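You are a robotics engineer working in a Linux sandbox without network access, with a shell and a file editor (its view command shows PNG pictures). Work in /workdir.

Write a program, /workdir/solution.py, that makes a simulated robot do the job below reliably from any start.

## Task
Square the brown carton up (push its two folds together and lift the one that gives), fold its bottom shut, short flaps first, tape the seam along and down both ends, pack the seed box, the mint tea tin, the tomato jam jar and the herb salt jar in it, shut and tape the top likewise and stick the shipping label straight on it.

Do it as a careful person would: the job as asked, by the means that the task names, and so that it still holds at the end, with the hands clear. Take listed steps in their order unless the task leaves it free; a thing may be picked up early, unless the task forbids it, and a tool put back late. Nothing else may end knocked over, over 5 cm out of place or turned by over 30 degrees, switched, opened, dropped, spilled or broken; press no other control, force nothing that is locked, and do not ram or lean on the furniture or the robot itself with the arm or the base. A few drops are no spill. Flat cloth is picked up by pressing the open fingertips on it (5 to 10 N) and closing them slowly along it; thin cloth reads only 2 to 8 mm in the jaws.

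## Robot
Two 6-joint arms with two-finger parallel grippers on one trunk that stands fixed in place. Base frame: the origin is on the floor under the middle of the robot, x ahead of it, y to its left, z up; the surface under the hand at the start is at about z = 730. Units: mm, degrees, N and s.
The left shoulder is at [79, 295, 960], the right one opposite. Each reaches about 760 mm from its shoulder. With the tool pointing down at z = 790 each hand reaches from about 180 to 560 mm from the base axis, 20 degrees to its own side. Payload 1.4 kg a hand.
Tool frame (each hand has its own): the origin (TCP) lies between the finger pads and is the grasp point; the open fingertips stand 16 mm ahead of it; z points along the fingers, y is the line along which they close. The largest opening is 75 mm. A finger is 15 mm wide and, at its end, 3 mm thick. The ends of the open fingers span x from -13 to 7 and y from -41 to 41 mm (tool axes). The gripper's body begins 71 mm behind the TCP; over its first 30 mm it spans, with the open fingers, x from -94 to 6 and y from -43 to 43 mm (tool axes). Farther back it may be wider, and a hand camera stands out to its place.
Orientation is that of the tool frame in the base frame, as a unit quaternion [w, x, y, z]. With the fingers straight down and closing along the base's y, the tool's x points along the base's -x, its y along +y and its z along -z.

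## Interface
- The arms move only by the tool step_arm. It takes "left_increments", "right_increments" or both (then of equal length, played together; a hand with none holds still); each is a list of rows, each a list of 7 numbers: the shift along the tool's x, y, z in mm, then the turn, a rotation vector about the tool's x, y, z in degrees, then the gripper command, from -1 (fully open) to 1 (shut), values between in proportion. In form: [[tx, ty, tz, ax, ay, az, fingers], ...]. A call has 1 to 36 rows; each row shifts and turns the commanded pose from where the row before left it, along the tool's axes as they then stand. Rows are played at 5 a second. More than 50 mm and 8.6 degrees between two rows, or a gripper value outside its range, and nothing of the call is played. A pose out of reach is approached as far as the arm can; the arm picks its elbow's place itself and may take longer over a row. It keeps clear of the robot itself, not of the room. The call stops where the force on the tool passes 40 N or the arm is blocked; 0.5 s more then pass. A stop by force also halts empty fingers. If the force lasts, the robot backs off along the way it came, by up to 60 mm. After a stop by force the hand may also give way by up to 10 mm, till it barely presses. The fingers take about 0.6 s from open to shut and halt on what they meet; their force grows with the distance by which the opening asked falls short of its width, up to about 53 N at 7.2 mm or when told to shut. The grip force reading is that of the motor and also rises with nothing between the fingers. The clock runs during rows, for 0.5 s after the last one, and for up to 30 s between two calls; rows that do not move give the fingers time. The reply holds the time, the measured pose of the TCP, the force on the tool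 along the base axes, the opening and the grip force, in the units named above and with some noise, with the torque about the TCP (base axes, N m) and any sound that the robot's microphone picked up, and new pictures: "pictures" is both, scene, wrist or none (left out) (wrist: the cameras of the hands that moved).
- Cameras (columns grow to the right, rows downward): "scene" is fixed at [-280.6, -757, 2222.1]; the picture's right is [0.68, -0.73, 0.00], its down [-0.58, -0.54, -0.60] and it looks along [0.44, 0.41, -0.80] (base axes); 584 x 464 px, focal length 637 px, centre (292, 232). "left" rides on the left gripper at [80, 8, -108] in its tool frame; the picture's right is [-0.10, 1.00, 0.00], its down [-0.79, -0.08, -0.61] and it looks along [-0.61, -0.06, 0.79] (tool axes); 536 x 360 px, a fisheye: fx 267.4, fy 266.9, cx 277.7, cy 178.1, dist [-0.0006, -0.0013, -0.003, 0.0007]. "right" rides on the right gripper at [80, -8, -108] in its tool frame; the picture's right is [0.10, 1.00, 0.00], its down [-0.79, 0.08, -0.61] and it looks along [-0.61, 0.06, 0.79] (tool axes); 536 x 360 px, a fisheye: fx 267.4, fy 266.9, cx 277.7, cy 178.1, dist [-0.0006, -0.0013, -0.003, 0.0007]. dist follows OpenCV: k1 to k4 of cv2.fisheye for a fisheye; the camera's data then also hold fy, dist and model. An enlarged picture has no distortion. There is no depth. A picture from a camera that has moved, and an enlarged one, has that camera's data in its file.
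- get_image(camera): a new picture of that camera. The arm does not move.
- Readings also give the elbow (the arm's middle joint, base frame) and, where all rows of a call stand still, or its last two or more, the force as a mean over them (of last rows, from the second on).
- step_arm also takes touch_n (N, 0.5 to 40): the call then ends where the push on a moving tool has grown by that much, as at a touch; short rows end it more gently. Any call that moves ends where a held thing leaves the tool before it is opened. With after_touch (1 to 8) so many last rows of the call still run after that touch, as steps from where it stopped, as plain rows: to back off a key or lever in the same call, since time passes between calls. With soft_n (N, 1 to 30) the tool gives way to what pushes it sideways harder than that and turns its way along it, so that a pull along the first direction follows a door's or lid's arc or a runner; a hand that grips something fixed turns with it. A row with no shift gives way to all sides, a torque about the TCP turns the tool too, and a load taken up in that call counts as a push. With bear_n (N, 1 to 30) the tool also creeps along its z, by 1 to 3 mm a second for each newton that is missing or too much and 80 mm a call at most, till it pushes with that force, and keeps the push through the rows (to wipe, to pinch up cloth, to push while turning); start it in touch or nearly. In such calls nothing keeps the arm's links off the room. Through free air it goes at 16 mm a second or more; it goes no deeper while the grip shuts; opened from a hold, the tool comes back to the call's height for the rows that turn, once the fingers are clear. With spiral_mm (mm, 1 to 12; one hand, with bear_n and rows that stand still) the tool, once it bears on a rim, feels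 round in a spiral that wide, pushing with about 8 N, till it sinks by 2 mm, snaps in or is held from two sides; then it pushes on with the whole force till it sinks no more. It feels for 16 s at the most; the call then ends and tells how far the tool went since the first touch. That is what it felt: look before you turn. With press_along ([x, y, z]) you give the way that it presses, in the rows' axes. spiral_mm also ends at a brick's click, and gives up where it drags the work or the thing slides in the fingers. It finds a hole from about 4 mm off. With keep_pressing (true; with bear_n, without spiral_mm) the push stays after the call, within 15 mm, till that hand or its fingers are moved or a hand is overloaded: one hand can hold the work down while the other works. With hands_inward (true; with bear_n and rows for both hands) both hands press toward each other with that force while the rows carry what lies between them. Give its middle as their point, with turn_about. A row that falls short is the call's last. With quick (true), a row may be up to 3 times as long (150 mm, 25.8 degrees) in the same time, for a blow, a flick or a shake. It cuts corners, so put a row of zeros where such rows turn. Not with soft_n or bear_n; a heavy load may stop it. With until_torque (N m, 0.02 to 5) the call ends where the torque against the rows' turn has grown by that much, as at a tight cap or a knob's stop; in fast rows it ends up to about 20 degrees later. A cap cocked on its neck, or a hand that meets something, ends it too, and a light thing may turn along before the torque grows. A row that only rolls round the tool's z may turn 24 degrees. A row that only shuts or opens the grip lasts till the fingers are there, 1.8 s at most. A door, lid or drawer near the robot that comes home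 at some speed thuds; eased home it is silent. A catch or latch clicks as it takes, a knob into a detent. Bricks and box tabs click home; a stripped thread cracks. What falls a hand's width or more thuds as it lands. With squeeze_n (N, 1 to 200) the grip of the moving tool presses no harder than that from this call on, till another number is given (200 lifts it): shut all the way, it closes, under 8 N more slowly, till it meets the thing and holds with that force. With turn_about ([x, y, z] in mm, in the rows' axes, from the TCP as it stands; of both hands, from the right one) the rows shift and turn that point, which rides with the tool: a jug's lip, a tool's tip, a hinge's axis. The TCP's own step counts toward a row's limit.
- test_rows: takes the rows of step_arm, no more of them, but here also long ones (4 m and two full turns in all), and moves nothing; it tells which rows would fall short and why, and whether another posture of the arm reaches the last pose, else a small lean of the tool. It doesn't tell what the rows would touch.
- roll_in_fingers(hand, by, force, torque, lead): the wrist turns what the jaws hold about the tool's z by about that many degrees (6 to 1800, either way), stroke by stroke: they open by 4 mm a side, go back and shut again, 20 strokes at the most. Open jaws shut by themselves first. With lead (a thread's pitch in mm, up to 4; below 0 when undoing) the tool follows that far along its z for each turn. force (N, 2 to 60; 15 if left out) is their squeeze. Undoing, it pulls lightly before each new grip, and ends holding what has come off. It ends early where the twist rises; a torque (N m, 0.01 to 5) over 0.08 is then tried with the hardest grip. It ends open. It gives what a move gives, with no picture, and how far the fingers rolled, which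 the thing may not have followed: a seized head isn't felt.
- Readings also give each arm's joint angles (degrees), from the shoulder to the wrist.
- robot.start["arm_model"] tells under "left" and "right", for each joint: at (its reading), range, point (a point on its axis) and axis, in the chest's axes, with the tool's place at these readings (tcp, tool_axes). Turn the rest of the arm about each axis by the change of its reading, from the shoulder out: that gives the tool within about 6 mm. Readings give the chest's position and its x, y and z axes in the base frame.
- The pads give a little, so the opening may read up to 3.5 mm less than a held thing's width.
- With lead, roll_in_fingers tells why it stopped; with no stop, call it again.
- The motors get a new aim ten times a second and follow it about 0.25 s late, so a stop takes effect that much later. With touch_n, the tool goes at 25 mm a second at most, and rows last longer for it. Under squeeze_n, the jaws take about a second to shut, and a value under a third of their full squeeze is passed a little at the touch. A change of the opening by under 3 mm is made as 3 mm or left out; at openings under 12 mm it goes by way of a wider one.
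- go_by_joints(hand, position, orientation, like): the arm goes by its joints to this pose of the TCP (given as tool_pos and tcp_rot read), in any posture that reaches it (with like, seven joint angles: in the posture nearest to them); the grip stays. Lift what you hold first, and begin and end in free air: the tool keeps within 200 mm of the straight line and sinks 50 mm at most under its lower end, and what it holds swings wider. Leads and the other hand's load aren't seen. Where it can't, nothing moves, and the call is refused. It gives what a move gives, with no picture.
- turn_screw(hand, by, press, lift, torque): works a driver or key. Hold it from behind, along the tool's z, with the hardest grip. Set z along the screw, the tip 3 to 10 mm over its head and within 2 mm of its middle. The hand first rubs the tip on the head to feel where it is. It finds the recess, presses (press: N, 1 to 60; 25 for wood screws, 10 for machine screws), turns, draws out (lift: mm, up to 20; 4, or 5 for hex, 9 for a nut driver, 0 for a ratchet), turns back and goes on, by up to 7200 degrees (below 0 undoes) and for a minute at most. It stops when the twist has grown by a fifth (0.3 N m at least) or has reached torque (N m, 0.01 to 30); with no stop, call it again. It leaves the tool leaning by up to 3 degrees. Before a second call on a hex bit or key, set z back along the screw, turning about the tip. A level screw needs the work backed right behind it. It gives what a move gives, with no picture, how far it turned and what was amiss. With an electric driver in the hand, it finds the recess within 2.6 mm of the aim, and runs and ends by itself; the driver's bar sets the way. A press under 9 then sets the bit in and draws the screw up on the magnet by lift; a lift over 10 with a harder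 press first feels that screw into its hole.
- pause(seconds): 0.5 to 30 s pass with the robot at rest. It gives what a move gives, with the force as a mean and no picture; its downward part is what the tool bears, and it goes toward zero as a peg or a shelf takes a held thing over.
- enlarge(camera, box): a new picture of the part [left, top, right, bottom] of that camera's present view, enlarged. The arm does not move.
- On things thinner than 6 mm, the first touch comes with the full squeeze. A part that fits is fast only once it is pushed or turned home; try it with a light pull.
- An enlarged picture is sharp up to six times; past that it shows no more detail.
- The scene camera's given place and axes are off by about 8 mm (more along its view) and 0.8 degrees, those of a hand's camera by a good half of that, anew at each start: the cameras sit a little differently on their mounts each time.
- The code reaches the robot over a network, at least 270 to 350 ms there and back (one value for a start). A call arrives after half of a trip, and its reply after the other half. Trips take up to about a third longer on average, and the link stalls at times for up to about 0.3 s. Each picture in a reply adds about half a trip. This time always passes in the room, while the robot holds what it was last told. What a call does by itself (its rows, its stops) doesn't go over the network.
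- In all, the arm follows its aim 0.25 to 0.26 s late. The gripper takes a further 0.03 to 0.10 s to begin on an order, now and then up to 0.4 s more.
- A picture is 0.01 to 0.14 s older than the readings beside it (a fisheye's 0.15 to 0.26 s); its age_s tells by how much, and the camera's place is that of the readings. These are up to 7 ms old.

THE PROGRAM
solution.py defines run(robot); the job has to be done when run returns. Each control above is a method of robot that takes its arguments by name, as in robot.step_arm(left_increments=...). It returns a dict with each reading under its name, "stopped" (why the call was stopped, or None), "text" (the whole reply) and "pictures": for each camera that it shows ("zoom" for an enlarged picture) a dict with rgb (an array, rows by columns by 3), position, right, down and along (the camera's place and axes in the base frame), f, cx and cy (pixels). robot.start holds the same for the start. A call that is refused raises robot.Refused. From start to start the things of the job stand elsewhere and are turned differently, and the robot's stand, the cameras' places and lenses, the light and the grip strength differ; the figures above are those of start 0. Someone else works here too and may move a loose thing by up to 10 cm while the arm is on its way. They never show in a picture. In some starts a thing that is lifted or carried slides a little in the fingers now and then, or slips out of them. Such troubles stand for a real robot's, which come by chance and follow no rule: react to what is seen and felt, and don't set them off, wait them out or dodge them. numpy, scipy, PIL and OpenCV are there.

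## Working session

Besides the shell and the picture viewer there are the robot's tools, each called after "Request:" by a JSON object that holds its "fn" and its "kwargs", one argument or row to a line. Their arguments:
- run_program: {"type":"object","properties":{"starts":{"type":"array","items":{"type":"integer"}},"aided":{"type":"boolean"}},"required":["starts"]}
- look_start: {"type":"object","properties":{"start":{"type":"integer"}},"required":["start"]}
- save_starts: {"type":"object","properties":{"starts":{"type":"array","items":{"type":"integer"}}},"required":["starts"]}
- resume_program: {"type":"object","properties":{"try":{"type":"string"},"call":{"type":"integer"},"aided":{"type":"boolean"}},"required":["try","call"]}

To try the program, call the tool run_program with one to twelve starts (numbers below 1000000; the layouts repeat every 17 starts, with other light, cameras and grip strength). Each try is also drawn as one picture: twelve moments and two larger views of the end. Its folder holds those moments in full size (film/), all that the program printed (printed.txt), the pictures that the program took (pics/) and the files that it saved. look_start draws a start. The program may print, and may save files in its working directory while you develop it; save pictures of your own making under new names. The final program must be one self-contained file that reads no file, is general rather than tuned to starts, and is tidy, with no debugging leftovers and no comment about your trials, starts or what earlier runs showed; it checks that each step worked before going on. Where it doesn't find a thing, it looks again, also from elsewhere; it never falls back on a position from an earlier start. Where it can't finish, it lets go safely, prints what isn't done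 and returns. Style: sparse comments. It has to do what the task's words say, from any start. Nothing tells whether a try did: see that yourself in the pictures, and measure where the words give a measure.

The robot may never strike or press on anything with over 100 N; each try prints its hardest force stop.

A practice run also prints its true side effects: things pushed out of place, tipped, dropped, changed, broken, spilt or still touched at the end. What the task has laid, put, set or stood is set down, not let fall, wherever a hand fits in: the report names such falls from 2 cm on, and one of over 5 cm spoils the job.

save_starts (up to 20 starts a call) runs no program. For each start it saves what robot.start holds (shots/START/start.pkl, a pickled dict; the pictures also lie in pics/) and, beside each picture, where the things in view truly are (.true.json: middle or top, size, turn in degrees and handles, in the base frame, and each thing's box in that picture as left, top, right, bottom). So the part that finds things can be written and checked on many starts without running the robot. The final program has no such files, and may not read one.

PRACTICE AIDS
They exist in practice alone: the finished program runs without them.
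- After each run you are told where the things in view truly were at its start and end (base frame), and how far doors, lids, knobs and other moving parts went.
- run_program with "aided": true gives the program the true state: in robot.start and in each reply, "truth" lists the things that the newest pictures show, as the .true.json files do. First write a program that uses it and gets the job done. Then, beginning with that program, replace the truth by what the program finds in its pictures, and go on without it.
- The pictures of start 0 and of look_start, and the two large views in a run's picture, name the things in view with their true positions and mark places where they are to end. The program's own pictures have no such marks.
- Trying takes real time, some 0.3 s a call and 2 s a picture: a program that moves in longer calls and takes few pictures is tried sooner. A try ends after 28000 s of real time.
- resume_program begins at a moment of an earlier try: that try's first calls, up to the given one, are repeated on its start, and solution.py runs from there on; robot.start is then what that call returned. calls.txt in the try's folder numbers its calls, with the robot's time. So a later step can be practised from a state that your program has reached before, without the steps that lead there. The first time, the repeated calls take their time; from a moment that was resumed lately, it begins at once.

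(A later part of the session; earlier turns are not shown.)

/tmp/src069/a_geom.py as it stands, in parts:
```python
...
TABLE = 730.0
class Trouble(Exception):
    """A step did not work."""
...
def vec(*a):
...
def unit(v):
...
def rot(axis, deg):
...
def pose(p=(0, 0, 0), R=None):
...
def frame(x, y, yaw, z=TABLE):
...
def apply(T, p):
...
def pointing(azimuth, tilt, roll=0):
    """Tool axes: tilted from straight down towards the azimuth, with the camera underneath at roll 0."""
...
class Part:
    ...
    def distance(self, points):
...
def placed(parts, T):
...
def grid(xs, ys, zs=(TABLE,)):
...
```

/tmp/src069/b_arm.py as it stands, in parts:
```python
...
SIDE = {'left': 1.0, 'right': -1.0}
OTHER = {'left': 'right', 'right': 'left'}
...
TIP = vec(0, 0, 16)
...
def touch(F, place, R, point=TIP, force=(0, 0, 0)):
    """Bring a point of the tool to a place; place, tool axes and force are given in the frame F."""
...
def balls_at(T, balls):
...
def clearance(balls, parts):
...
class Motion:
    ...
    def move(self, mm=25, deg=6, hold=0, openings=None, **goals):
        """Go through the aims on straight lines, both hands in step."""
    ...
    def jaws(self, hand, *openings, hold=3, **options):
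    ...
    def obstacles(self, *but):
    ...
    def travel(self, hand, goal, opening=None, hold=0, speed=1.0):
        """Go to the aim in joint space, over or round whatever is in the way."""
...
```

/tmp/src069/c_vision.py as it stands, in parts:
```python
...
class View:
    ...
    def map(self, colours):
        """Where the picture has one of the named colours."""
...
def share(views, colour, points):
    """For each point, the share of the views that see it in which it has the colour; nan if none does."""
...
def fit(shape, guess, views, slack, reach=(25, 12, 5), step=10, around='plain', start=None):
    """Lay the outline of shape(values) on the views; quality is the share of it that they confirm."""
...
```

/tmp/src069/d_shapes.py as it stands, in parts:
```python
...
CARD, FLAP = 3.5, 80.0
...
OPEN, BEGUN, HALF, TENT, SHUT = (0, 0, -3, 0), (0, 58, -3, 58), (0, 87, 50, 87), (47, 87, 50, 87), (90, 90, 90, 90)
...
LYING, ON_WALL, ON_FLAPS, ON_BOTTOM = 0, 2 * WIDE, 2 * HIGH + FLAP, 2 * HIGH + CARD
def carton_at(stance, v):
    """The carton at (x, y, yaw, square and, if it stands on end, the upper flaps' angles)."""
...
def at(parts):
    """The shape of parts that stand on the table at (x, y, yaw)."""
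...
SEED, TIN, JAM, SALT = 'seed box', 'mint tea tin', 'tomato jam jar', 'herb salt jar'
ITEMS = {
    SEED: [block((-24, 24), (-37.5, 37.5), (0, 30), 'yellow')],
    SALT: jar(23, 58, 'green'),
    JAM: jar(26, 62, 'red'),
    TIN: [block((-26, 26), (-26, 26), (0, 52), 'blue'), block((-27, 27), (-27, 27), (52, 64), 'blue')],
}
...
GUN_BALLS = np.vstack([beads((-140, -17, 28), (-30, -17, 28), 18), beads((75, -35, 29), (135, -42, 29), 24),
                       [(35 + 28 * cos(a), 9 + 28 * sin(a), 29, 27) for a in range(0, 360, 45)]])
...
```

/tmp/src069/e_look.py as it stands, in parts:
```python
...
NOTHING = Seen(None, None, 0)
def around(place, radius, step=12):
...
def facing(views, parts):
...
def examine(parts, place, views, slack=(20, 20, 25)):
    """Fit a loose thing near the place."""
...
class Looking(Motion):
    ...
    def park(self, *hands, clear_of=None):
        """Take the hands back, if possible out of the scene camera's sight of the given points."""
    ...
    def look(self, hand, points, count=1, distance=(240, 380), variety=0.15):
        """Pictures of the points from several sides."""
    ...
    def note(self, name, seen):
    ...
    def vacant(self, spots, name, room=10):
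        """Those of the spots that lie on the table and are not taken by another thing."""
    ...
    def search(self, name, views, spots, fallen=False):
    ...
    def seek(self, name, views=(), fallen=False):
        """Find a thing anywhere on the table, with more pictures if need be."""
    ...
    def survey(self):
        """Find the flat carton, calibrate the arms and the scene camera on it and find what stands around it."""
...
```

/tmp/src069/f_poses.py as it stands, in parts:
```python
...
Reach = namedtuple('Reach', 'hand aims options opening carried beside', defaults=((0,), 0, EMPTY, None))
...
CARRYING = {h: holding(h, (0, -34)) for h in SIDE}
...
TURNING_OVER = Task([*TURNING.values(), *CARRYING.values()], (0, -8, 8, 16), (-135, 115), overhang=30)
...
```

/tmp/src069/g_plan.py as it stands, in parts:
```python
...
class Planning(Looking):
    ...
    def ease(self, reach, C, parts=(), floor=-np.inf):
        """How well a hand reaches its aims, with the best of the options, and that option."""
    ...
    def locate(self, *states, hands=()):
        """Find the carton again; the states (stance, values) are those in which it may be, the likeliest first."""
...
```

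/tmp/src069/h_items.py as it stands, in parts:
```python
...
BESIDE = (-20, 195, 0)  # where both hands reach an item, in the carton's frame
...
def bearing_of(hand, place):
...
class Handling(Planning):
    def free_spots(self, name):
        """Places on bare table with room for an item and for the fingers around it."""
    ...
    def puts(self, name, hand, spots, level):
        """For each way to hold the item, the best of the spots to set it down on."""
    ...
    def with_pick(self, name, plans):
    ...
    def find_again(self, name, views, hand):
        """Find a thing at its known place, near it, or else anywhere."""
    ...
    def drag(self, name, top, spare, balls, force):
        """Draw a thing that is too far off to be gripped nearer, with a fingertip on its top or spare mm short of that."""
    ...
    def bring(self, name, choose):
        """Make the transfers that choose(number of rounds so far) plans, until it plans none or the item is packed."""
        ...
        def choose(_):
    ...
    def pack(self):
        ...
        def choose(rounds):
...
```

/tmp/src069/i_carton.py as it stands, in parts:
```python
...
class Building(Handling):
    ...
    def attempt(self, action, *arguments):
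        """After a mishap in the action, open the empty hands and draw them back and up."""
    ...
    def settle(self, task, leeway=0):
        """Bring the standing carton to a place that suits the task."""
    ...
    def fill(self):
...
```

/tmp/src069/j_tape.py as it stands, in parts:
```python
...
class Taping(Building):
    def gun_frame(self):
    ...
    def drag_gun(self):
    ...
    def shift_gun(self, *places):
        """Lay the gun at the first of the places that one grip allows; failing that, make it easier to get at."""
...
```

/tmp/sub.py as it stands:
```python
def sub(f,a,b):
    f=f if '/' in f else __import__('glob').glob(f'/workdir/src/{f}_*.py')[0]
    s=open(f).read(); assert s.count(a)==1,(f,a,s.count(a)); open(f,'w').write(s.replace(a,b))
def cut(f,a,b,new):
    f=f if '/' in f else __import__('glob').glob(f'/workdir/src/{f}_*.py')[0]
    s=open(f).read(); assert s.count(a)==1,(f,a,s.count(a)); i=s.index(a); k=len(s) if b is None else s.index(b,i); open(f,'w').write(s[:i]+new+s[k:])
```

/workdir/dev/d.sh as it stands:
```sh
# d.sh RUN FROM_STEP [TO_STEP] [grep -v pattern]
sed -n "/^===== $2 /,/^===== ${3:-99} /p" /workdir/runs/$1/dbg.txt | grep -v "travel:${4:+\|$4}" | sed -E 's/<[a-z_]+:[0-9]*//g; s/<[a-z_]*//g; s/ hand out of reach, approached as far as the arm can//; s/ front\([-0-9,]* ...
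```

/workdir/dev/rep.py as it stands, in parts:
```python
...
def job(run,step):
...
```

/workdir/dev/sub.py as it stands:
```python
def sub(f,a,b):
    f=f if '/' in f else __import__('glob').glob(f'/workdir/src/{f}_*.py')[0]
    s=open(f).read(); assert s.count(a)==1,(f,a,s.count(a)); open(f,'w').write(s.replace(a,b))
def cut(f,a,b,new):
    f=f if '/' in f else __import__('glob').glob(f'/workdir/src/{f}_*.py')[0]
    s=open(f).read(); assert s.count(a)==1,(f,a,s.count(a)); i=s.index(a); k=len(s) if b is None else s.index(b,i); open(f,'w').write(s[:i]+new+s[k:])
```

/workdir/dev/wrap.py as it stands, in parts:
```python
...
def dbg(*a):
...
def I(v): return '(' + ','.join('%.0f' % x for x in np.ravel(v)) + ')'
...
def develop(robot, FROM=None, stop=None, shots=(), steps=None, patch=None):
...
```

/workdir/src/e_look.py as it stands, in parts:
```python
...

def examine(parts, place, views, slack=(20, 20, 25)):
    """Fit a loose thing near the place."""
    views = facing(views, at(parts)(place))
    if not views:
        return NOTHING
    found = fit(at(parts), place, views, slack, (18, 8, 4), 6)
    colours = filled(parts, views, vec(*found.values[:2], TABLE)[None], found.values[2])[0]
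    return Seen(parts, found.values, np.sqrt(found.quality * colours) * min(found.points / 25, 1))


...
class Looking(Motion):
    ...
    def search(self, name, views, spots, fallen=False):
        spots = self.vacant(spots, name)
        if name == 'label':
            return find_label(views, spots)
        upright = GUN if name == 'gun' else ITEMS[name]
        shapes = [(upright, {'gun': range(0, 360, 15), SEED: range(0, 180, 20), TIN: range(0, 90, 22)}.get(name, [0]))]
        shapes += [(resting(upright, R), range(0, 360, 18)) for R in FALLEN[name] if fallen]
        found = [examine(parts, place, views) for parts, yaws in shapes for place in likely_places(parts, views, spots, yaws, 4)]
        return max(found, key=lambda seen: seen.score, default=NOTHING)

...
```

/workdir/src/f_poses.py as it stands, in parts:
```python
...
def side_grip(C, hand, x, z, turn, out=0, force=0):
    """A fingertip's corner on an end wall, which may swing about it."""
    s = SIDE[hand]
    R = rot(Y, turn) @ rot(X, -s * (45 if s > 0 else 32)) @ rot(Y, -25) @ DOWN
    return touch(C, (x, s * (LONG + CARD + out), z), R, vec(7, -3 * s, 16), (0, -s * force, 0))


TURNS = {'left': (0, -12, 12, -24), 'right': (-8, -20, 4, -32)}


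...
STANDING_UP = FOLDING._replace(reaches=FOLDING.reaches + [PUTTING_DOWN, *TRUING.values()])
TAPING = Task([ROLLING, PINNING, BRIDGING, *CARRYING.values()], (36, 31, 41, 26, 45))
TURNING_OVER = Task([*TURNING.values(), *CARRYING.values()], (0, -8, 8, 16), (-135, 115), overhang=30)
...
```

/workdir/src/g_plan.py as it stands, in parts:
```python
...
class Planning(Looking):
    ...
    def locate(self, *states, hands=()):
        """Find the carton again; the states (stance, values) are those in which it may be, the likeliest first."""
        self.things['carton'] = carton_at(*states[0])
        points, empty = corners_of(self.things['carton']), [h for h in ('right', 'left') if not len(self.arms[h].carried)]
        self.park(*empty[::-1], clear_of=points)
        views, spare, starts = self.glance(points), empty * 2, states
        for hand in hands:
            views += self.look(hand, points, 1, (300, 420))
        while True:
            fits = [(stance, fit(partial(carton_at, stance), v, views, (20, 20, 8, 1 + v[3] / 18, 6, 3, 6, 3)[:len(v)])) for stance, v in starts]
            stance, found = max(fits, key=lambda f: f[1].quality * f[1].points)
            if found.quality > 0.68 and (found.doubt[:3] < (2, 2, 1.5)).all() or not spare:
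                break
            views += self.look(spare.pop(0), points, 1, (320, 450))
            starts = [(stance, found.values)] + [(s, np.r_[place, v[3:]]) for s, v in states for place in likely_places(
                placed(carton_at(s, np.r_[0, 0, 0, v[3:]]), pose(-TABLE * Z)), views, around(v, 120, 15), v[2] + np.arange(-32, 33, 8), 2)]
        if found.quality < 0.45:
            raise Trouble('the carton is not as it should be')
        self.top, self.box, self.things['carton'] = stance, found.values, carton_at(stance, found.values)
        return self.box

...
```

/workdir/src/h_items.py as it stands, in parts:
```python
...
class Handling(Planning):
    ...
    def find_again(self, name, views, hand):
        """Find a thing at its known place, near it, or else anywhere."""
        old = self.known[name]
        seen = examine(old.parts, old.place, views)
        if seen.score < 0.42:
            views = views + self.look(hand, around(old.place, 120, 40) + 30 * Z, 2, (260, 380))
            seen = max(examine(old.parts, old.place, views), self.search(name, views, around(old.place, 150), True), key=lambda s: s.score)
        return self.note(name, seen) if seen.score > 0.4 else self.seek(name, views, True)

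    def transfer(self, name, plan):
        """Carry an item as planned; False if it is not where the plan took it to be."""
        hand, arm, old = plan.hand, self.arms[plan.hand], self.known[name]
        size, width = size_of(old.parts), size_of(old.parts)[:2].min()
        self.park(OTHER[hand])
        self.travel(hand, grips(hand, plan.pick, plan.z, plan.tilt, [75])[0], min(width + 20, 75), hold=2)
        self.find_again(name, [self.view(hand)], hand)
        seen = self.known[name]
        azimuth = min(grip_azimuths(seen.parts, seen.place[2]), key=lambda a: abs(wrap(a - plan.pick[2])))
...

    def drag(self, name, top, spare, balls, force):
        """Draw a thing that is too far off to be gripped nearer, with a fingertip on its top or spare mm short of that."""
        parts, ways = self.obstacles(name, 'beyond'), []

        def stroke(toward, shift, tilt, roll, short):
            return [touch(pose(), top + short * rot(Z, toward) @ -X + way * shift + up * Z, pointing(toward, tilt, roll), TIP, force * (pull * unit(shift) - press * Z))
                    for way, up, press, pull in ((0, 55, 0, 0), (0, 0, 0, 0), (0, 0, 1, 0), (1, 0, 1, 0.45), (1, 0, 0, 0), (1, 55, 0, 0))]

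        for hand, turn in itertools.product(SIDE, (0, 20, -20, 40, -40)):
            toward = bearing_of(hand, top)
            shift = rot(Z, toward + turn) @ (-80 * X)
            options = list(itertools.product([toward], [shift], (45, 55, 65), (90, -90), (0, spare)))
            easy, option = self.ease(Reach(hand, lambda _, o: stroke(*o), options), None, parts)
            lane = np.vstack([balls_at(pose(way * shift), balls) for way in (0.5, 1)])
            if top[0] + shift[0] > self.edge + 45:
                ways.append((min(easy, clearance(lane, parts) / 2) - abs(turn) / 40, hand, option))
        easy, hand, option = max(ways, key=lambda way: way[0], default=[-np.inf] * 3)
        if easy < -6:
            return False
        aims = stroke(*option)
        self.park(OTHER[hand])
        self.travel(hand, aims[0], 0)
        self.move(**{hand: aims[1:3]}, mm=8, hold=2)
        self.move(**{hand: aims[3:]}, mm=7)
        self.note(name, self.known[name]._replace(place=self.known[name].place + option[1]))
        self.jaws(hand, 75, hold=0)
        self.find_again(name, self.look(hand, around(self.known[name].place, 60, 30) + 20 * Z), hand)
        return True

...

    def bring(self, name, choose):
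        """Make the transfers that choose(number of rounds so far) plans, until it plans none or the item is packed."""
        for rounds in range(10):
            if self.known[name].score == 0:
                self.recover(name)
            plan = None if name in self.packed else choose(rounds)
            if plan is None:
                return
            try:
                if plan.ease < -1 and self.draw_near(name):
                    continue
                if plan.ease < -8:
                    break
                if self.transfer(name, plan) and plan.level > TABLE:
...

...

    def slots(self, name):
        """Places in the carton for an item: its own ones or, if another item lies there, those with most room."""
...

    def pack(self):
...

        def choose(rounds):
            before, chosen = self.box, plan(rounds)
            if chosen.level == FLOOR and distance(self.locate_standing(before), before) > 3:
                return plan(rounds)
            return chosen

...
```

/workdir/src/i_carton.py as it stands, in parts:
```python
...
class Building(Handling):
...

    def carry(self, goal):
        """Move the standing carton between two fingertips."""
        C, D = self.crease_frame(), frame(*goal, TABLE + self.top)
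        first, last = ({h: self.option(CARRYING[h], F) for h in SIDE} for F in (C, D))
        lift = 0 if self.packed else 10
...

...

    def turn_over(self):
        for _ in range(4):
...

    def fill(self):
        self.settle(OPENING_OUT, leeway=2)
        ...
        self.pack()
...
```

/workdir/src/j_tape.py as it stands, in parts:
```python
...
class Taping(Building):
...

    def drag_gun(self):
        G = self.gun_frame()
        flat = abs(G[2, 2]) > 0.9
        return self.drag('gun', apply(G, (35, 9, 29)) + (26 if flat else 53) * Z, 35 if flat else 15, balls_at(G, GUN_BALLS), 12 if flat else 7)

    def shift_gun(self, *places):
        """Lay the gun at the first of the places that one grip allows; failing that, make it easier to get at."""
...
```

```bash
cd /workdir; cp -r src /tmp/src069b; cat > /tmp/ed.py <<'E'
exec(open('/tmp/sub.py').read())
# E
cut('h','        seen = examine(old.parts, old.place, views)\n        if seen.score < 0.42:','    def transfer(','''        seen = examine(old.parts, old.place, views)
        for sure in (0.42, 0.38):
            if seen.score < sure:
                views = views + self.look(hand, around(old.place, 120, 40) + 30 * Z, 2, (260, 380), 0.3)
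                seen = max(examine(old.parts, old.place, views), self.search(name, views, around(old.place, 150), True), key=lambda s: s.score)
        return self.note(name, seen) if seen.score > 0.27 else self.seek(name, views, True)

''')
sub('e','''def examine(parts, place, views, slack=(20, 20, 25)):
    """Fit a loose thing near the place."""
    views = facing(views, at(parts)(place))
    if not views:
        return NOTHING
    found = fit(at(parts), place, views, slack, (18, 8, 4), 6)
''','''def examine(parts, place, views, fewest=1):
    """Fit a loose thing near the place, if so many of the views face it."""
    views = facing(views, at(parts)(place))
    if len(views) < fewest:
        return NOTHING
    found = fit(at(parts), place, views, (20, 20, 25), (18, 8, 4), 6)
''')
sub('e','found = [examine(parts, place, views) for parts','found = [examine(parts, place, views, 1 + fallen) for parts')
# D
sub('g','        self.top, self.box, self.things[\'carton\'] = stance, found.values, carton_at(stance, found.values)','        self.top, self.box, self.things[\'carton\'], self.views = stance, found.values, carton_at(stance, found.values), views')
cut('i','    def turn_over(self):','    def fill(','''    def tape_on_top(self):
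        """Tells the shut bottom from the open top, whose outlines are alike."""
        C = frame(*self.box[:3], TABLE + ON_FLAPS + CARD)
        seam, beside = (np.nan_to_num(share(self.views, 'tape', apply(C, grid(xs, range(-90, 91, 15), [0])))).mean() for xs in ((-8, 0, 8), (-60, -48, 48, 60)))
        return seam > beside + 0.35

    def turn_over(self):
        for _ in range(4):
            if self.top == ON_FLAPS:
                self.settle(TURNING_OVER)
            self.attempt(self.swing_round)
            place = np.r_[self.box[:3], 90]
            self.locate((ON_BOTTOM, np.r_[place, OPEN]), (ON_WALL, place), hands=['right'])
            if self.top == ON_BOTTOM:
                if not self.tape_on_top():
                    return
                self.locate((ON_FLAPS, np.r_[self.box[:4], SHUT]))
        raise Trouble('the carton does not turn over')

''')
# C
sub('f',"rot(X, -s * (45 if s > 0 else 32))","rot(X, -s * (45 if s > 0 else np.interp(turn, (-54, -44, -32), (17, 22, 32))))")
sub('f',"TURNS = {'left': (0, -12, 12, -24), 'right': (-8, -20, 4, -32)}","TURNS = {'left': (0, -12, 12, -24), 'right': (-8, -20, 4, -32)}\nFAR_TURNS = (-38, -44, -54)")
sub('f',"(36, 31, 41, 26, 45))","(36, 31, 41, 26, 45), overhang=8)")
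sub('i',"""    def carry(self, goal):""","""    def side_turn(self, hand, C):
        parts = self.obstacles('carton')
        easy, turn = self.ease(CARRYING[hand], C, parts)
        return turn if easy > 0 else self.ease(CARRYING[hand]._replace(options=(turn, *FAR_TURNS)), C, parts)[1]

    def carry(self, goal):""")
sub('i',"{h: self.option(CARRYING[h], F) for h in SIDE}","{h: self.side_turn(h, F) for h in SIDE}")
# B
cut('h','    def drag(self, name, top','    def bring(','''    def drag(self, name, part, balls, force):
        """Draw a thing that is too far off to be gripped nearer, with a slanted finger over the far edge of its part, or else on top."""
        parts, corners, best = self.obstacles(name, 'beyond'), part.corners(), (-7, None, None)
        top = vec(*corners.mean(0)[:2], corners[:, 2].max() - 3)

        def stroke(spot, toward, shift, tilt, roll):
            return [touch(pose(), spot + way * shift + up * Z, pointing(toward, tilt, roll), TIP, force * (pull * unit(shift) - press * Z))
                    for way, up, press, pull in ((0, 55, 0, 0), (0, 4, 0, 0), (0, 0, 1, 0), (1, 0, 1, 0.45), (1, 4, 0, 0), (1, 55, 0, 0))]

        for hand, turn in itertools.product(SIDE, (0, 20, -20, 40, -40)):
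            toward = bearing_of(hand, top)
            shift, out = rot(Z, toward + turn) @ (-80 * X), rot(Z, toward)
            spots = [(top - 10 * out @ X + 3 * Z, 5)]
            for aside in (0, 12, -12, 22, -22, 30, -30)[:7 if len(part.outline) == 4 else 1]:
                line = top + grid(range(80), [aside], [0]) @ out.T
                spots += [(edge + over * out @ X, abs(aside) / 15 + 3 - over / 4) for edge in line[part.distance(line) < 0][-1:] for over in (12, 6)]
            lane = clearance(np.vstack([balls_at(pose(way * shift), balls) for way in (0.5, 1)]), parts) / 2
            for spot, cost in spots if top[0] + shift[0] > self.edge + 45 else ():
                cost += abs(turn) / 40
                if min(lane, 1) - cost > best[0]:
                    reach = Reach(hand, lambda _, o: stroke(*o), list(itertools.product([spot], [toward], [shift], (45, 52, 58), (90, -90))))
                    easy, option = self.ease(reach, None, parts, best[0] + cost)
                    best = max(best, (min(easy, lane, 1) - cost, hand, option), key=lambda b: b[0])
        _, hand, option = best
        if hand is None:
            return False
        aims = stroke(*option)
        self.park(OTHER[hand])
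        self.travel(hand, aims[0], 0)
        self.move(**{hand: aims[1:3]}, mm=8, hold=2)
        self.move(**{hand: aims[3:]}, mm=7)
        self.note(name, self.known[name]._replace(place=self.known[name].place + option[2]))
        self.jaws(hand, 75, hold=0)
        self.find_again(name, self.look(hand, around(self.known[name].place, 60, 30) + 20 * Z), hand)
        return True

    def draw_near(self, name):
        highest = max(self.things[name], key=lambda part: part.corners()[:, 2].max())
        return self.drag(name, highest, np.array([(*self.known[name].place[:2], TABLE + 15, 38)]), 5)

    def aside(self, name):
        """The left hand's transfer of an item to another place, where it can be gripped in many ways."""
        spots = [s for s in self.free_spots(name) if np.linalg.norm(s[:2] - self.known[name].place[:2]) > 60]
        spots = sorted(spots, key=lambda s: np.linalg.norm(s[:2] - (450, 270)))[:75:3]
        return self.with_pick(name, self.puts(name, 'left', [(*s[:2], bearing_of('left', s) + turn) for turn in (0, 50, -50) for s in spots], TABLE))

''')
sub('h','''                if plan.ease < -1 and self.draw_near(name):
                    continue
''','''                if plan.ease < -1:
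                    plan = max(plan, self.aside(name), key=lambda p: p.ease)
                if plan.ease < -1 and self.draw_near(name):
                    continue
''')
cut('j','    def drag_gun(self):','    def shift_gun(','''    def drag_gun(self):
        G = self.gun_frame()
        return self.drag('gun', self.things['gun'][1], balls_at(G, GUN_BALLS), 10 if abs(G[2, 2]) > 0.9 else 7)

''')
sub('h','''        def choose(rounds):
            before, chosen = self.box, plan(rounds)
''','''        def choose(rounds):
            before, chosen = self.box, plan(rounds)
            if chosen.ease < -1 and self.make_way(name):
                chosen = plan(rounds)
''')
sub('h','''    def slots(self, name):''','''    def make_way(self, name):
        """Set aside the item that stands closest to this one, or to the place where it changes hands."""
        places = self.known[name].place[:2], apply(frame(*self.box[:3]), BESIDE)[:2]
        away = {n: np.linalg.norm(np.subtract(places, self.known[n].place[:2]), axis=1) - (105, 135) for n in set(ITEMS) - self.packed - {name}}
        for other in sorted((n for n in away if away[n].min() < 0), key=lambda n: away[n].min()):
            if self.aside(other).ease > 0:
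                start = self.known[other].place[:2]
                with suppress(Trouble):
                    self.bring(other, lambda _: self.aside(other) if np.linalg.norm(self.known[other].place[:2] - start) < 50 else None)
                return True

    def slots(self, name):''')
E
python3 /tmp/ed.py; cat > dev/packdry.py <<'E'
# offline stress test of the packing planner: perfect transfers, randomly displaced items
exec(open('/workdir/dev/rep.py').read())
import re
RUNS=sorted(r.split('/')[-1] for r in glob.glob('/workdir/runs/069_*')+glob.glob('/workdir/runs/067_*'))
def state(run):
    t=open(f'/workdir/runs/{run}/dbg.txt').read()
    if '===== 6' not in t: return None
    j,L=job(run,6); j.packed=set()
    seg=t[t.index('===== 6'):]; seg=seg[:min([seg.index(k) for k in ('transfer:','drag:','Traceback') if k in seg] or [len(seg)])]
    b=re.findall(r'\nBOX (\S+)',seg)
    if not b: return None
    j.box=vec(*eval(b[-1])); j.things['carton']=carton_at(j.top,j.box); return j
def stub(j,log):
    def transfer(name,plan):
        seen=j.known[name]
        j.known[name]=seen._replace(place=vec(*plan.put[:2],seen.place[2]+plan.put[2]-plan.pick[2]))
        j.things[name]=placed(seen.parts,frame(*j.known[name].place,plan.level))
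        log.append(f'{name[:4]}:{plan.hand[0]}{plan.ease:.0f}'+('*' if plan.level>TABLE else '')); return True
    j.transfer=transfer; j.locate_standing=lambda b,*a,**k:b
    for n in ('move','travel','park','jaws','look'): setattr(j,n,lambda *a,**k:[])
    j.find_again=lambda n,*a:log.append(f'{n[:4]}:drag')
def trial(run,seed,moves=2):
    j=state(run)
    if j is None: return
    rng=np.random.default_rng(seed); log=[]; stub(j,log); t=time.time()
    for name in rng.permutation(list(ITEMS))[:moves*(seed>0)]:
        name=str(name); s=j.known[name]
        spots=j.vacant(around(s.place,100,10),name,45); spots=spots[(np.linalg.norm(spots[:,:2]-s.place[:2],axis=1)<100)&(spots[:,0]>j.edge+40)]
        if len(spots): j.note(name,s._replace(place=vec(*spots[rng.integers(len(spots))][:2],s.place[2]+rng.uniform(-30,30))))
    start={n[:4]:I(j.known[n].place) for n in ITEMS}
    try: j.pack(); ok='ok'
    except Trouble as e: ok='FAIL '+str(start)+I(j.box[:3])
    print(run[4:],seed,ok,*log,'t%.0f'%(time.time()-t),flush=True)
if sys.argv[1:2]==['all']:
    for seed in map(int,sys.argv[3:]):
        for run in RUNS[int(sys.argv[2])::2]: trial(run,seed)
elif sys.argv[1:]:
    trial(sys.argv[1],int(sys.argv[2]))
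E
cat dev/off.py | head -20; (python3 dev/packdry.py 069_start47 0 & python3 dev/packdry.py 069_start36 0; wait) 2>&1 | tail -20
```

```text
import glob
exec(''.join(open(f).read() for f in sorted(glob.glob('/workdir/src/*.py'))))
import pickle,sys,time; sys.path.insert(0,'/workdir/dev')
from sheet import sheet
np.set_printoptions(precision=1,suppress=True,linewidth=170)
class R_: pass
def load(run):
    r=R_(); r.start,L=pickle.load(open(f'/workdir/runs/{run}/log.pkl','rb')); j=Looking(r); V=[]; T={t['name']:t for t in r.start.get('truth',[])}
    for n,k,rep in L:
        T.update({t['name']:t for t in rep.get('truth',[])})
        if n=='step_arm':
            j.take(rep)
            for h in SIDE:
                if h+'_increments' in k: j.arms[h].opening=(1-k[h+'_increments'][-1][6])*37.5
        elif n=='get_image':
            V.append(j.view(k['camera'],rep['pictures'][k['camera']])); V[-1].truth={t['name']:t for t in rep.get('truth',[])}
    return j,V,T
def draw(v,shapes,around='plain',scale=1):
    im=np.ascontiguousarray(v.image[...,::-1]); im=cv2.resize(im,None,fx=scale,fy=scale,interpolation=cv2.INTER_CUBIC)
    for parts in shapes:
start47 0 ok mint:l6 seed:l2 seed:r4* mint:l6 mint:r5* toma:l4 toma:r3* herb:l6 herb:r4* t25
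start36 0 ok seed:drag seed:drag seed:l3 seed:r5* mint:l6 mint:r4* toma:l6 toma:r2* herb:l6 herb:r4* t30
```

```bash
cd /workdir; cat dev/t_drop.py; cat dev/build.sh
```

```text
def run(robot):
    def steps(j):
        rng = np.random.default_rng(int(abs(robot.start['right_force'][0] * 1000 + robot.start['left_tool_pos'][0] * 10)))
        def ready():
            j.survey(); c = j.known['carton'].place; j.gun_home = j.known['gun'].place
            j.top, j.box = ON_FLAPS, vec(np.clip(j.edge + 170, 400, 480), min(c[1] - 100, -130), 37, 90, 47, 87, 50, 87)
            j.park('left')
        def drop():
            play, armed = j.play, [rng.uniform(0.15, 1)]
            def dropping(paths, openings=None, **o):
                if armed and len(j.right.carried) and j.grip is GUN_GRIP and traceback.extract_stack()[-2].name == 'travel':
                    f = armed.pop(); P = paths['right']; k = max(int(f * (len(P) - 4)), 1)
                    play({'right': P[:k + 3]}, {'right': [0] * k + [34]}); dbg('DROP at %.2f' % f)
                    j.jaws('right', 0, hold=3)
                    raise Slipped('test drop')
                return play(paths, openings, **o)
            j.play = dropping
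            try:
                j.with_gun(j.fetch_gun); j.with_gun(j.return_gun); print('ok', end=' ')
            finally:
                j.play = play
        return [('ready', ready)] + [('drop', drop)] * 3 + [('home', partial(j.with_gun, j.gun_back_home))]
    develop(robot, steps=steps)
# build.sh [extra.py]: development build; 'final' builds the clean program
cd /workdir
if [ "$1" = final ]; then cat src/*.py > solution.py; else cat src/*.py dev/wrap.py $1 > solution.py; fi
python3 -m pyflakes solution.py 2>/dev/null | grep -v "redefinition\|imported but" ; python3 -c "import ast;ast.parse(open('solution.py').read())"
```

```bash
cd /workdir; cat > dev/t_drag.py <<'E'
def run(robot):
    def steps(j):
        def ready():
            j.survey(); j.box, j.gun_home = np.r_[j.known['carton'].place, 2], j.known['gun'].place
        def pull(name):
            dbg('BEFORE', name, I(j.known[name].place)); print(name[:4], I(j.known[name].place), j.draw_near(name), I(j.known[name].place), end=' ')
        def gun():
            print('gun', I(j.known['gun'].place), j.drag_gun(), I(j.known['gun'].place), end=' ')
        far = lambda: max(ITEMS, key=lambda n: j.known[n].place[0])
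        return [('ready', ready), ('a', lambda: pull(SEED)), ('b', lambda: pull(SEED)), ('c', lambda: pull(SALT)), ('d', lambda: pull(TIN)), ('g', gun)]
    develop(robot, steps=steps)
E
sh dev/build.sh dev/t_drag.py; nohup sh -c 'python3 dev/packdry.py all 0 1 2 > /tmp/pk0.txt 2>&1; python3 dev/packdry.py all 1 1 2 > /tmp/pk1.txt 2>&1' >/dev/null 2>&1 &
```

```text
(no output)
```

Request:
{"fn": "run_program", "kwargs": {
  "starts": [2,19],
  "aided": true
}}

```text
start 2: the program ran to its end; ended at 236 s after 70 calls; force stops 0; side effects: none; picture: runs/070_start2/film.png
truly, at the start (base frame, mm): brown carton middle [514.0, -158.0, 732.0], turned -96.0 degrees; seed box middle [716.0, -10.0, 745.0], turned 98.0 degrees; brown carton inside top [470.0, -154.0, 813.0], turned -96.0 degrees; mint tea tin middle [402.0, 155.0, 762.0], turned 0.0 degrees; tomato jam jar middle [510.0, 41.0, 761.0], turned 177.0 degrees; herb salt jar middle [521.0, 170.0, 759.0], turned 111.0 degrees; shipping label middle [698.0, 141.0, 805.0], turned -116.0 degrees; brown carton left bottom flap middle [431.0, -114.0, 738.0], turned to 0.0 degrees (shut 90.0, open 0.0); brown carton front bottom flap middle [424.0, -149.0, 732.0], turned to 0.0 degrees (shut 90.0, open 0.0); brown carton back bottom flap middle [407.0, -308.0, 741.0], turned to 0.0 degrees (shut 90.0, open 0.0); brown carton left wall middle [518.0, -123.0, 738.0], turned to 2.0 degrees (shut 90.0, open 0.0); wooden tray middle [530.0, 546.0, 747.0], turned -90.0 degrees; brown carton right bottom flap middle [408.0, -343.0, 735.0], turned to -0.0 degrees (shut 90.0, open 0.0); brown carton back wall middle [498.0, -317.0, 741.0], turned to 178.0 degrees (shut 90.0, open 0.0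); brown carton right wall middle [495.0, -352.0, 735.0], turned to 2.0 degrees (shut 90.0, open 0.0); brown carton left top flap middle [605.0, -132.0, 738.0], turned to 0.0 degrees (shut 90.0, open 0.0)
truly, at the end (base frame, mm): brown carton middle [514.0, -158.0, 732.0], turned -96.0 degrees; seed box middle [655.0, 23.0, 745.0], turned 90.0 degrees; brown carton inside top [470.0, -154.0, 813.0], turned -96.0 degrees; mint tea tin middle [409.0, 77.0, 762.0], turned 0.0 degrees; tomato jam jar middle [510.0, 41.0, 761.0], turned 177.0 degrees; herb salt jar middle [481.0, 238.0, 759.0], turned 114.0 degrees; shipping label middle [698.0, 141.0, 805.0], turned -116.0 degrees; brown carton back bottom flap middle [407.0, -308.0, 741.0], turned to 0.0 degrees (shut 90.0, open 0.0); brown carton right bottom flap middle [408.0, -343.0, 735.0], turned to -0.0 degrees (shut 90.0, open 0.0); brown carton back wall middle [498.0, -317.0, 741.0], turned to 178.0 degrees (shut 90.0, open 0.0); brown carton right wall middle [495.0, -352.0, 735.0], turned to 2.0 degrees (shut 90.0, open 0.0); brown carton front bottom flap middle [424.0, -149.0, 732.0], turned to 0.0 degrees (shut 90.0, open 0.0); brown carton left bottom flap middle [431.0, -114.0, 738.0], turned to 0.0 degrees (shut 90.0, open 0.0); red tape gun middle [522.0, -501.0, 759.0], turned -10.0 degrees; brown carton back top flap middle [589.0, -326.0, 741.0], turned to 0.0 degrees (shut 90.0, open 0.0); wooden tray middle [530.0, 546.0, 747.0], turned -90.0 degrees
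truly, parts that move: brown carton left bottom flap turns from 90 (shut) to 0 (open) degrees: 0 at the start, 0 to 0 on the way, 0 at the end; brown carton front bottom flap turns from 90 (shut) to 0 (open) degrees: 0 at the start, 0 to 0 on the way, 0 at the end; brown carton back bottom flap turns from 90 (shut) to 0 (open) degrees: 0 at the start, 0 to 0 on the way, 0 at the end; brown carton left wall turns from 90 (shut) to 0 (open) degrees: 2 at the start, 2 to 2 on the way, 2 at the end; brown carton right bottom flap turns from 90 (shut) to 0 (open) degrees: -0 at the start, -0 to -0 on the way, -0 at the end; brown carton back wall turns from 90 (shut) to 0 (open) degrees: 178 at the start, 178 to 178 on the way, 178 at the end; brown carton right wall turns from 90 (shut) to 0 (open) degrees: 2 at the start, 2 to 2 on the way, 2 at the end; brown carton left top flap turns from 90 (shut) to 0 (open) degrees: 0 at the start, 0 to 0 on the way, 0 at the end
0:0 1:84 seed (711,8,189) True (703,11,10) 2:146 seed (703,11,10) True (642,37,1) 3:170 herb (502,176,31) True (451,244,59) 4:187 mint (392,166,-5) True (403,84,-0) 5:210 gun (611,-516,350) True (537,-488,351) END
t236 real 647 cpu 55

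start 19: the program ran to its end; ended at 260 s after 72 calls; force stops 0; side effects: none; picture: runs/070_start19/film.png
truly, at the start (base frame, mm): brown carton middle [514.0, -158.0, 732.0], turned -96.0 degrees; seed box middle [716.0, -10.0, 745.0], turned 98.0 degrees; brown carton inside top [470.0, -154.0, 813.0], turned -96.0 degrees; mint tea tin middle [402.0, 155.0, 762.0], turned 0.0 degrees; tomato jam jar middle [510.0, 41.0, 761.0], turned 177.0 degrees; herb salt jar middle [521.0, 170.0, 759.0], turned 111.0 degrees; shipping label middle [698.0, 141.0, 805.0], turned -116.0 degrees; brown carton left bottom flap middle [431.0, -114.0, 738.0], turned to 0.0 degrees (shut 90.0, open 0.0); brown carton front bottom flap middle [424.0, -149.0, 732.0], turned to 0.0 degrees (shut 90.0, open 0.0); brown carton back bottom flap middle [407.0, -308.0, 741.0], turned to 0.0 degrees (shut 90.0, open 0.0); brown carton left wall middle [518.0, -123.0, 738.0], turned to 2.0 degrees (shut 90.0, open 0.0); brown carton right bottom flap middle [408.0, -343.0, 735.0], turned to -0.0 degrees (shut 90.0, open 0.0); brown carton back wall middle [498.0, -317.0, 741.0], turned to 178.0 degrees (shut 90.0, open 0.0); wooden tray middle [530.0, 546.0, 747.0], turned -90.0 degrees; brown carton left top flap middle [605.0, -132.0, 738.0], turned to 0.0 degrees (shut 90.0, open 0.0); brown carton front top flap middle [605.0, -167.0, 732.0], turned to 0.0 degrees (shut 90.0, open 0.0)
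truly, at the end (base frame, mm): brown carton middle [514.0, -158.0, 732.0], turned -96.0 degrees; seed box middle [605.0, 4.0, 745.0], turned 92.0 degrees; brown carton inside top [470.0, -154.0, 813.0], turned -96.0 degrees; mint tea tin middle [408.0, 77.0, 762.0], turned 0.0 degrees; tomato jam jar middle [510.0, 41.0, 761.0], turned 177.0 degrees; herb salt jar middle [479.0, 236.0, 759.0], turned 112.0 degrees; shipping label middle [698.0, 141.0, 805.0], turned -116.0 degrees; brown carton back bottom flap middle [407.0, -308.0, 741.0], turned to 0.0 degrees (shut 90.0, open 0.0); brown carton back wall middle [498.0, -317.0, 741.0], turned to 178.0 degrees (shut 90.0, open 0.0); brown carton front bottom flap middle [424.0, -149.0, 732.0], turned to 0.0 degrees (shut 90.0, open 0.0); red tape gun middle [522.0, -502.0, 759.0], turned -10.0 degrees; brown carton left bottom flap middle [431.0, -114.0, 738.0], turned to 0.0 degrees (shut 90.0, open 0.0); brown carton back top flap middle [589.0, -326.0, 741.0], turned to 0.0 degrees (shut 90.0, open 0.0); wooden tray middle [530.0, 546.0, 747.0], turned -90.0 degrees
truly, parts that move: brown carton left bottom flap turns from 90 (shut) to 0 (open) degrees: 0 at the start, 0 to 0 on the way, 0 at the end; brown carton front bottom flap turns from 90 (shut) to 0 (open) degrees: 0 at the start, 0 to 0 on the way, 0 at the end; brown carton back bottom flap turns from 90 (shut) to 0 (open) degrees: 0 at the start, 0 to 0 on the way, 0 at the end; brown carton left wall turns from 90 (shut) to 0 (open) degrees: 2 at the start, 2 to 2 on the way, 2 at the end; brown carton right bottom flap turns from 90 (shut) to 0 (open) degrees: -0 at the start, -0 to -0 on the way, -0 at the end; brown carton back wall turns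 from 90 (shut) to 0 (open) degrees: 178 at the start, 178 to 178 on the way, 178 at the end; brown carton left top flap turns from 90 (shut) to 0 (open) degrees: 0 at the start, 0 to 0 on the way, 0 at the end; brown carton front top flap turns from 90 (shut) to 0 (open) degrees: 0 at the start, 0 to 0 on the way, 0 at the end
0:0 1:88 seed (710,3,189) True (665,25,3) 2:152 seed (665,25,3) True (600,18,4) 3:186 herb (510,179,-7) True (463,245,19) 4:210 mint (393,161,1) True (404,82,2) 5:233 gun (606,-520,351) True (530,-489,351) END
t260 real 691 cpu 59
```

```bash
cd /workdir; for s in 2 19; do W=170 sh dev/d.sh 070_start$s 1 3 'look:\|park' | head -24; done; cat /tmp/pk0.txt /tmp/pk1.txt
```

```text
===== 1 a call 33
BEFORE seed box (711,8,189)
  36 t123 drag:1508 L(725,-34,749) f(0,-0,3) w0 
  37 t129 drag:1509 L(654,-2,811) f(4,-2,-2) w0 
NOTE seed box (638,41,189) 0.71 (0,0,10) true (714,-9,745) 187
  38 t130 drag:1511 L(654,-1,810) f(2,-1,-2) w75 
NOTE seed box (703,11,10) 0.75 (0,0,10) true (714,-9,745) 187
===== 2 b call 43
BEFORE seed box (703,11,10)
  46 t159 drag:1508 L(720,-28,750) f(-6,2,4) w0 
  47 t165 drag:1509 L(649,3,810) f(3,-2,-2) w0 
NOTE seed box (631,43,10) 0.75 (0,0,10) true (655,23,745) 180
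  48 t167 drag:1511 L(647,2,809) f(2,-1,-2) w75 
NOTE seed box (642,37,1) 0.79 (0,0,10) true (655,23,745) 180
===== 3 c call 49
===== 1 a call 33
BEFORE seed box (710,3,189)
  36 t128 drag:1508 L(727,-40,755) f(-4,2,4) w0 
  37 t134 drag:1509 L(656,-5,810) f(2,-1,-1) w0 
NOTE seed box (637,36,189) 0.77 (0,0,10) true (674,12,745) 182
  38 t135 drag:1511 L(655,-5,810) f(2,-1,-2) w75 
NOTE seed box (665,25,3) 0.79 (0,0,10) true (674,12,745) 182
===== 2 b call 43
BEFORE seed box (665,25,3)
  47 t171 drag:1508 R(698,43,754) f(-4,-2,5) w0 
  48 t177 drag:1509 R(620,31,809) f(0,1,-3) w0 
NOTE seed box (586,14,3) 0.79 (0,0,10) true (605,4,745) 182
  49 t178 drag:1511 R(620,30,808) f(2,1,-2) w75 
NOTE seed box (600,18,4) 0.77 (0,0,10) true (605,4,745) 182
===== 3 c call 50
start17 1 ok seed:r4* mint:l6 mint:r5* toma:l6 toma:r2* herb:l6 herb:r4* t19
start19 1 ok seed:l3 seed:r5* mint:l6 mint:r4* toma:l6 toma:r2* herb:l6 herb:r4* t22
start21 1 ok seed:l1 seed:r5* mint:l4 mint:r4* toma:l6 toma:r3* herb:r4* t22
start24 1 ok seed:l6 seed:r4* mint:r3* toma:r2* herb:r3* t10
start27 1 ok seed:l1 seed:r5* mint:l5 mint:r4* toma:r2* herb:r4* t15
start31 1 ok seed:drag seed:r5* mint:l6 mint:r4* toma:r2* herb:l6 herb:r4* t18
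start34 1 ok seed:l5 seed:r4* mint:l6 mint:r4* toma:r2* herb:l6 herb:r4* t15
start37 1 ok seed:l4 seed:r5* mint:l5 mint:r4* toma:r2* herb:l6 herb:r4* t17
start40 1 FAIL {'seed': '(620,72,63)', 'herb': '(506,375,-31)', 'toma': '(386,156,-428)', 'mint': '(456,211,125)'}(660,-60,86) seed:drag seed:drag toma:l6 seed:l5 seed:l5 seed:l5 seed:l5 seed:l5 seed:l5 seed:l5 seed:l5 t24
start43 1 ok seed:l5 seed:r4* mint:l6 mint:r4* toma:l6 toma:r3* herb:l6 herb:r4* t19
start46 1 ok seed:l6 seed:r5* mint:l6 mint:r4* toma:r3* herb:l6 herb:r4* t14
start49 1 ok seed:l6 seed:r5* mint:l6 mint:r5* toma:r2* herb:l6 herb:r4* t17
start17 2 ok seed:l4 seed:r4* mint:l6 mint:r5* toma:l6 toma:r2* herb:l6 herb:r4* t15
start19 2 ok mint:l6 seed:drag seed:drag seed:l4 seed:r5* mint:l6 mint:r4* toma:l6 toma:r2* herb:l6 herb:r4* t31
start21 2 ok seed:l6 seed:r5* mint:l6 mint:r4* toma:l6 toma:r2* herb:l6 herb:r4* t22
start24 2 ok seed:l5 seed:r4* mint:r3* toma:r2* herb:r3* t10
start27 2 ok seed:l5 seed:r5* mint:l5 mint:r4* toma:r2* herb:r4* t15
start31 2 ok seed:r5* mint:l6 mint:r4* toma:r2* herb:l6 herb:r4* t15
start34 2 ok seed:l4 seed:r4* mint:l6 mint:r4* toma:r2* herb:l6 herb:r4* t14
start37 2 ok seed:l6 seed:r5* mint:l5 mint:r4* toma:r2* herb:l6 herb:r4* t18
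start40 2 FAIL {'seed': '(650,22,36)', 'herb': '(566,325,-20)', 'toma': '(406,106,-422)', 'mint': '(456,201,144)'}(660,-60,86) t3
start43 2 ok seed:l5 seed:r4* mint:l5 mint:r4* toma:l6 toma:r3* herb:l5 herb:r4* t21
start46 2 ok seed:l5 seed:r5* mint:l6 mint:r4* toma:r3* herb:l6 herb:r4* t27
start49 2 ok seed:l5 seed:r5* mint:l6 mint:r5* toma:r2* herb:l6 herb:r4* t33
start18 1 ok seed:l5 seed:r5* mint:l5 mint:r4* toma:l6 toma:r3* herb:r4* t22
start20 1 ok seed:l4 seed:r5* mint:r4* toma:r2* herb:l6 herb:r4* t14
start22 1 ok seed:l6 seed:r4* mint:l6 mint:r4* toma:l6 toma:r3* herb:l5 herb:r4* t19
start26 1 ok seed:l6 seed:r5* mint:l5 mint:r4* toma:r2* herb:l5 herb:r4* t16
start30 1 ok mint:l6 seed:l-7 seed:l1 seed:r5* mint:l5 mint:r4* toma:r2* herb:l6 herb:r4* t22
start36 1 ok seed:l1 seed:r5* mint:l6 mint:r4* toma:l6 toma:r2* herb:l6 herb:r4* t15
start39 1 FAIL {'seed': '(474,294,112)', 'herb': '(602,27,-29)', 'toma': '(456,172,-309)', 'mint': '(401,249,26)'}(424,-143,6) seed:l6 seed:l6 seed:l6 seed:l6 seed:l6 seed:l6 seed:l6 seed:l6 seed:l6 seed:l6 t18
start42 1 ok seed:l6 seed:r5* mint:l6 mint:r4* toma:r2* herb:l6 herb:r4* t15
start45 1 ok seed:drag seed:l5 seed:r5* mint:l6 mint:r4* toma:r2* herb:l6 herb:r3* t21
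start47 1 FAIL {'seed': '(185,240,138)', 'herb': '(326,293,-6)', 'toma': '(218,364,-310)', 'mint': '(298,156,-301)'}(349,-150,8) mint:l6 t6
start50 1 ok seed:l0 seed:r5* mint:r3* toma:l6 toma:r2* herb:r4* t12
start18 2 ok seed:l6 seed:r5* mint:l6 mint:r4* toma:l6 toma:r3* herb:l6 herb:r4* t17
start20 2 ok seed:l6 seed:r5* mint:l5 mint:r4* toma:r2* herb:l6 herb:r4* t13
start22 2 ok seed:l5 seed:l5 seed:r2* mint:l6 mint:r4* toma:r3* herb:l3 herb:r4* t14
start26 2 ok toma:l6 seed:l5 seed:r5* mint:l6 mint:r4* toma:l6 toma:r3* herb:l5 herb:r4* t19
start30 2 ok mint:l6 seed:l1 seed:r5* mint:l5 mint:r4* toma:r2* herb:l6 herb:r4* t14
start36 2 ok mint:l6 seed:drag seed:drag seed:l3 seed:r5* mint:l6 mint:r4* toma:l6 toma:r2* herb:l6 herb:r4* t24
start39 2 FAIL {'seed': '(554,274,85)', 'herb': '(662,67,-18)', 'toma': '(476,112,-303)', 'mint': '(391,209,45)'}(424,-143,6) seed:l5 toma:l6 seed:l6 mint:l6 seed:l6 seed:l6 seed:l6 seed:l6 seed:l6 seed:l6 seed:l6 seed:l6 t20
start42 2 ok seed:l5 seed:r5* mint:l6 mint:r4* toma:r2* herb:l6 herb:r4* t14
start45 2 ok toma:l6 seed:drag seed:drag seed:l4 seed:r5* mint:l6 mint:r4* toma:l6 toma:r2* herb:l5 herb:r3* t24
start47 2 ok mint:l6 seed:l2 seed:r4* mint:l6 mint:r5* toma:l6 toma:r3* herb:l6 herb:r4* t16
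start50 2 ok seed:l6 seed:r5* mint:l6 mint:r4* toma:l5 toma:r2* herb:r4* t17
```

```bash
cd /workdir; W=120 sh dev/d.sh 069_start39 6 7 'look:\|park\|hold_sides\|option\|fit\|ANCHOR\|spread\|carry' | head -24; cat dev/dr.sh; grep -n "def \|plan" dev/dry.py | head -30
```

```text
===== 6 pack the items call 289
place_for (482,-5,23)
BOX (483,-7,22,91,-0,-0,-2,3) true 
place_for (470,-150,8)
BOX (472,-123,9,91,-1,-0,-0,8) true 
place_for (470,-150,8)
BOX (429,-135,14,90,0,28,3,10) true 
place_for (440,-150,0)
BOX (424,-143,6,91,-1,27,2,15) true 
NOTE seed box (556,274,85) 0.77 (0,0,10) None
  341 t1112 transfer:1436 L(565,277,745) f(-0,2,4) w68 
  342 t1114 transfer:1437 L(565,276,743) f(-2,1,2) w46 
  343 t1116 transfer:1441 L(566,276,817) f(0,0,-2) w46 
  345 t1123 set_down:1460 L(398,49,763) f(-3,2,-0) w46 
  346 t1125 set_down:1461 L(398,49,744) f(-2,1,5) w46 
  347 t1127 let_loose:1466 L(399,48,743) f(-1,1,2) w57 
  348 t1129 let_loose:1469 L(403,46,818) f(0,-1,-1) w57 
TRANSFER True seed box left ease3.0 22 (554,274,355) (392,44,7)
BOX (424,-144,6,91,-1,27,2,16) true 
  353 t1148 drag:1499 L(393,47,761) f(-3,2,9) w0 
  354 t1154 drag:1500 L(380,122,819) f(-1,0,-2) w0 
NOTE seed box (375,122,-263) 0.77 (0,0,10) None
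  355 t1156 drag:1502 L(377,125,816) f(1,-1,-1) w75 
NOTE seed box (386,79,286) 0.93 (-10,0,0) None
# dr.sh N..: dry runs, two at a time, without the expected item contacts
cd /workdir; echo $@ | tr ' ' '\n' | OMP_NUM_THREADS=1 xargs -P2 -I{} sh -c 'python3 dev/dryrun.py {} > /tmp/dr{}.txt 2>&1'
for s in $@; do cat /tmp/dr$s.txt; done | sed -E 's/(transfer|let_loose|set_down):[0-9]+\/[lr](toma|seed|mint|herb|table)-[0-9]+ ?//g; s/[a-z_]+:[0-9]+\/([lr]jump-[0-9]+|[lr]reach-0|rcart-[0-9]) ?//g; s/take_gun:[0-9]+\/rgun-1[0-9] ?//; s/take_label:[0-9]+\/llabe-[0-6] ?//g'
6:    def __init__(s,start,truth,cmd): s.start=start; s.truth=truth; s.T=cmd; s.n=0
7:    def rep(s):
12:    def step_arm(s,**k):
16:    def __getattr__(s,n): return lambda **k: s.rep()
```

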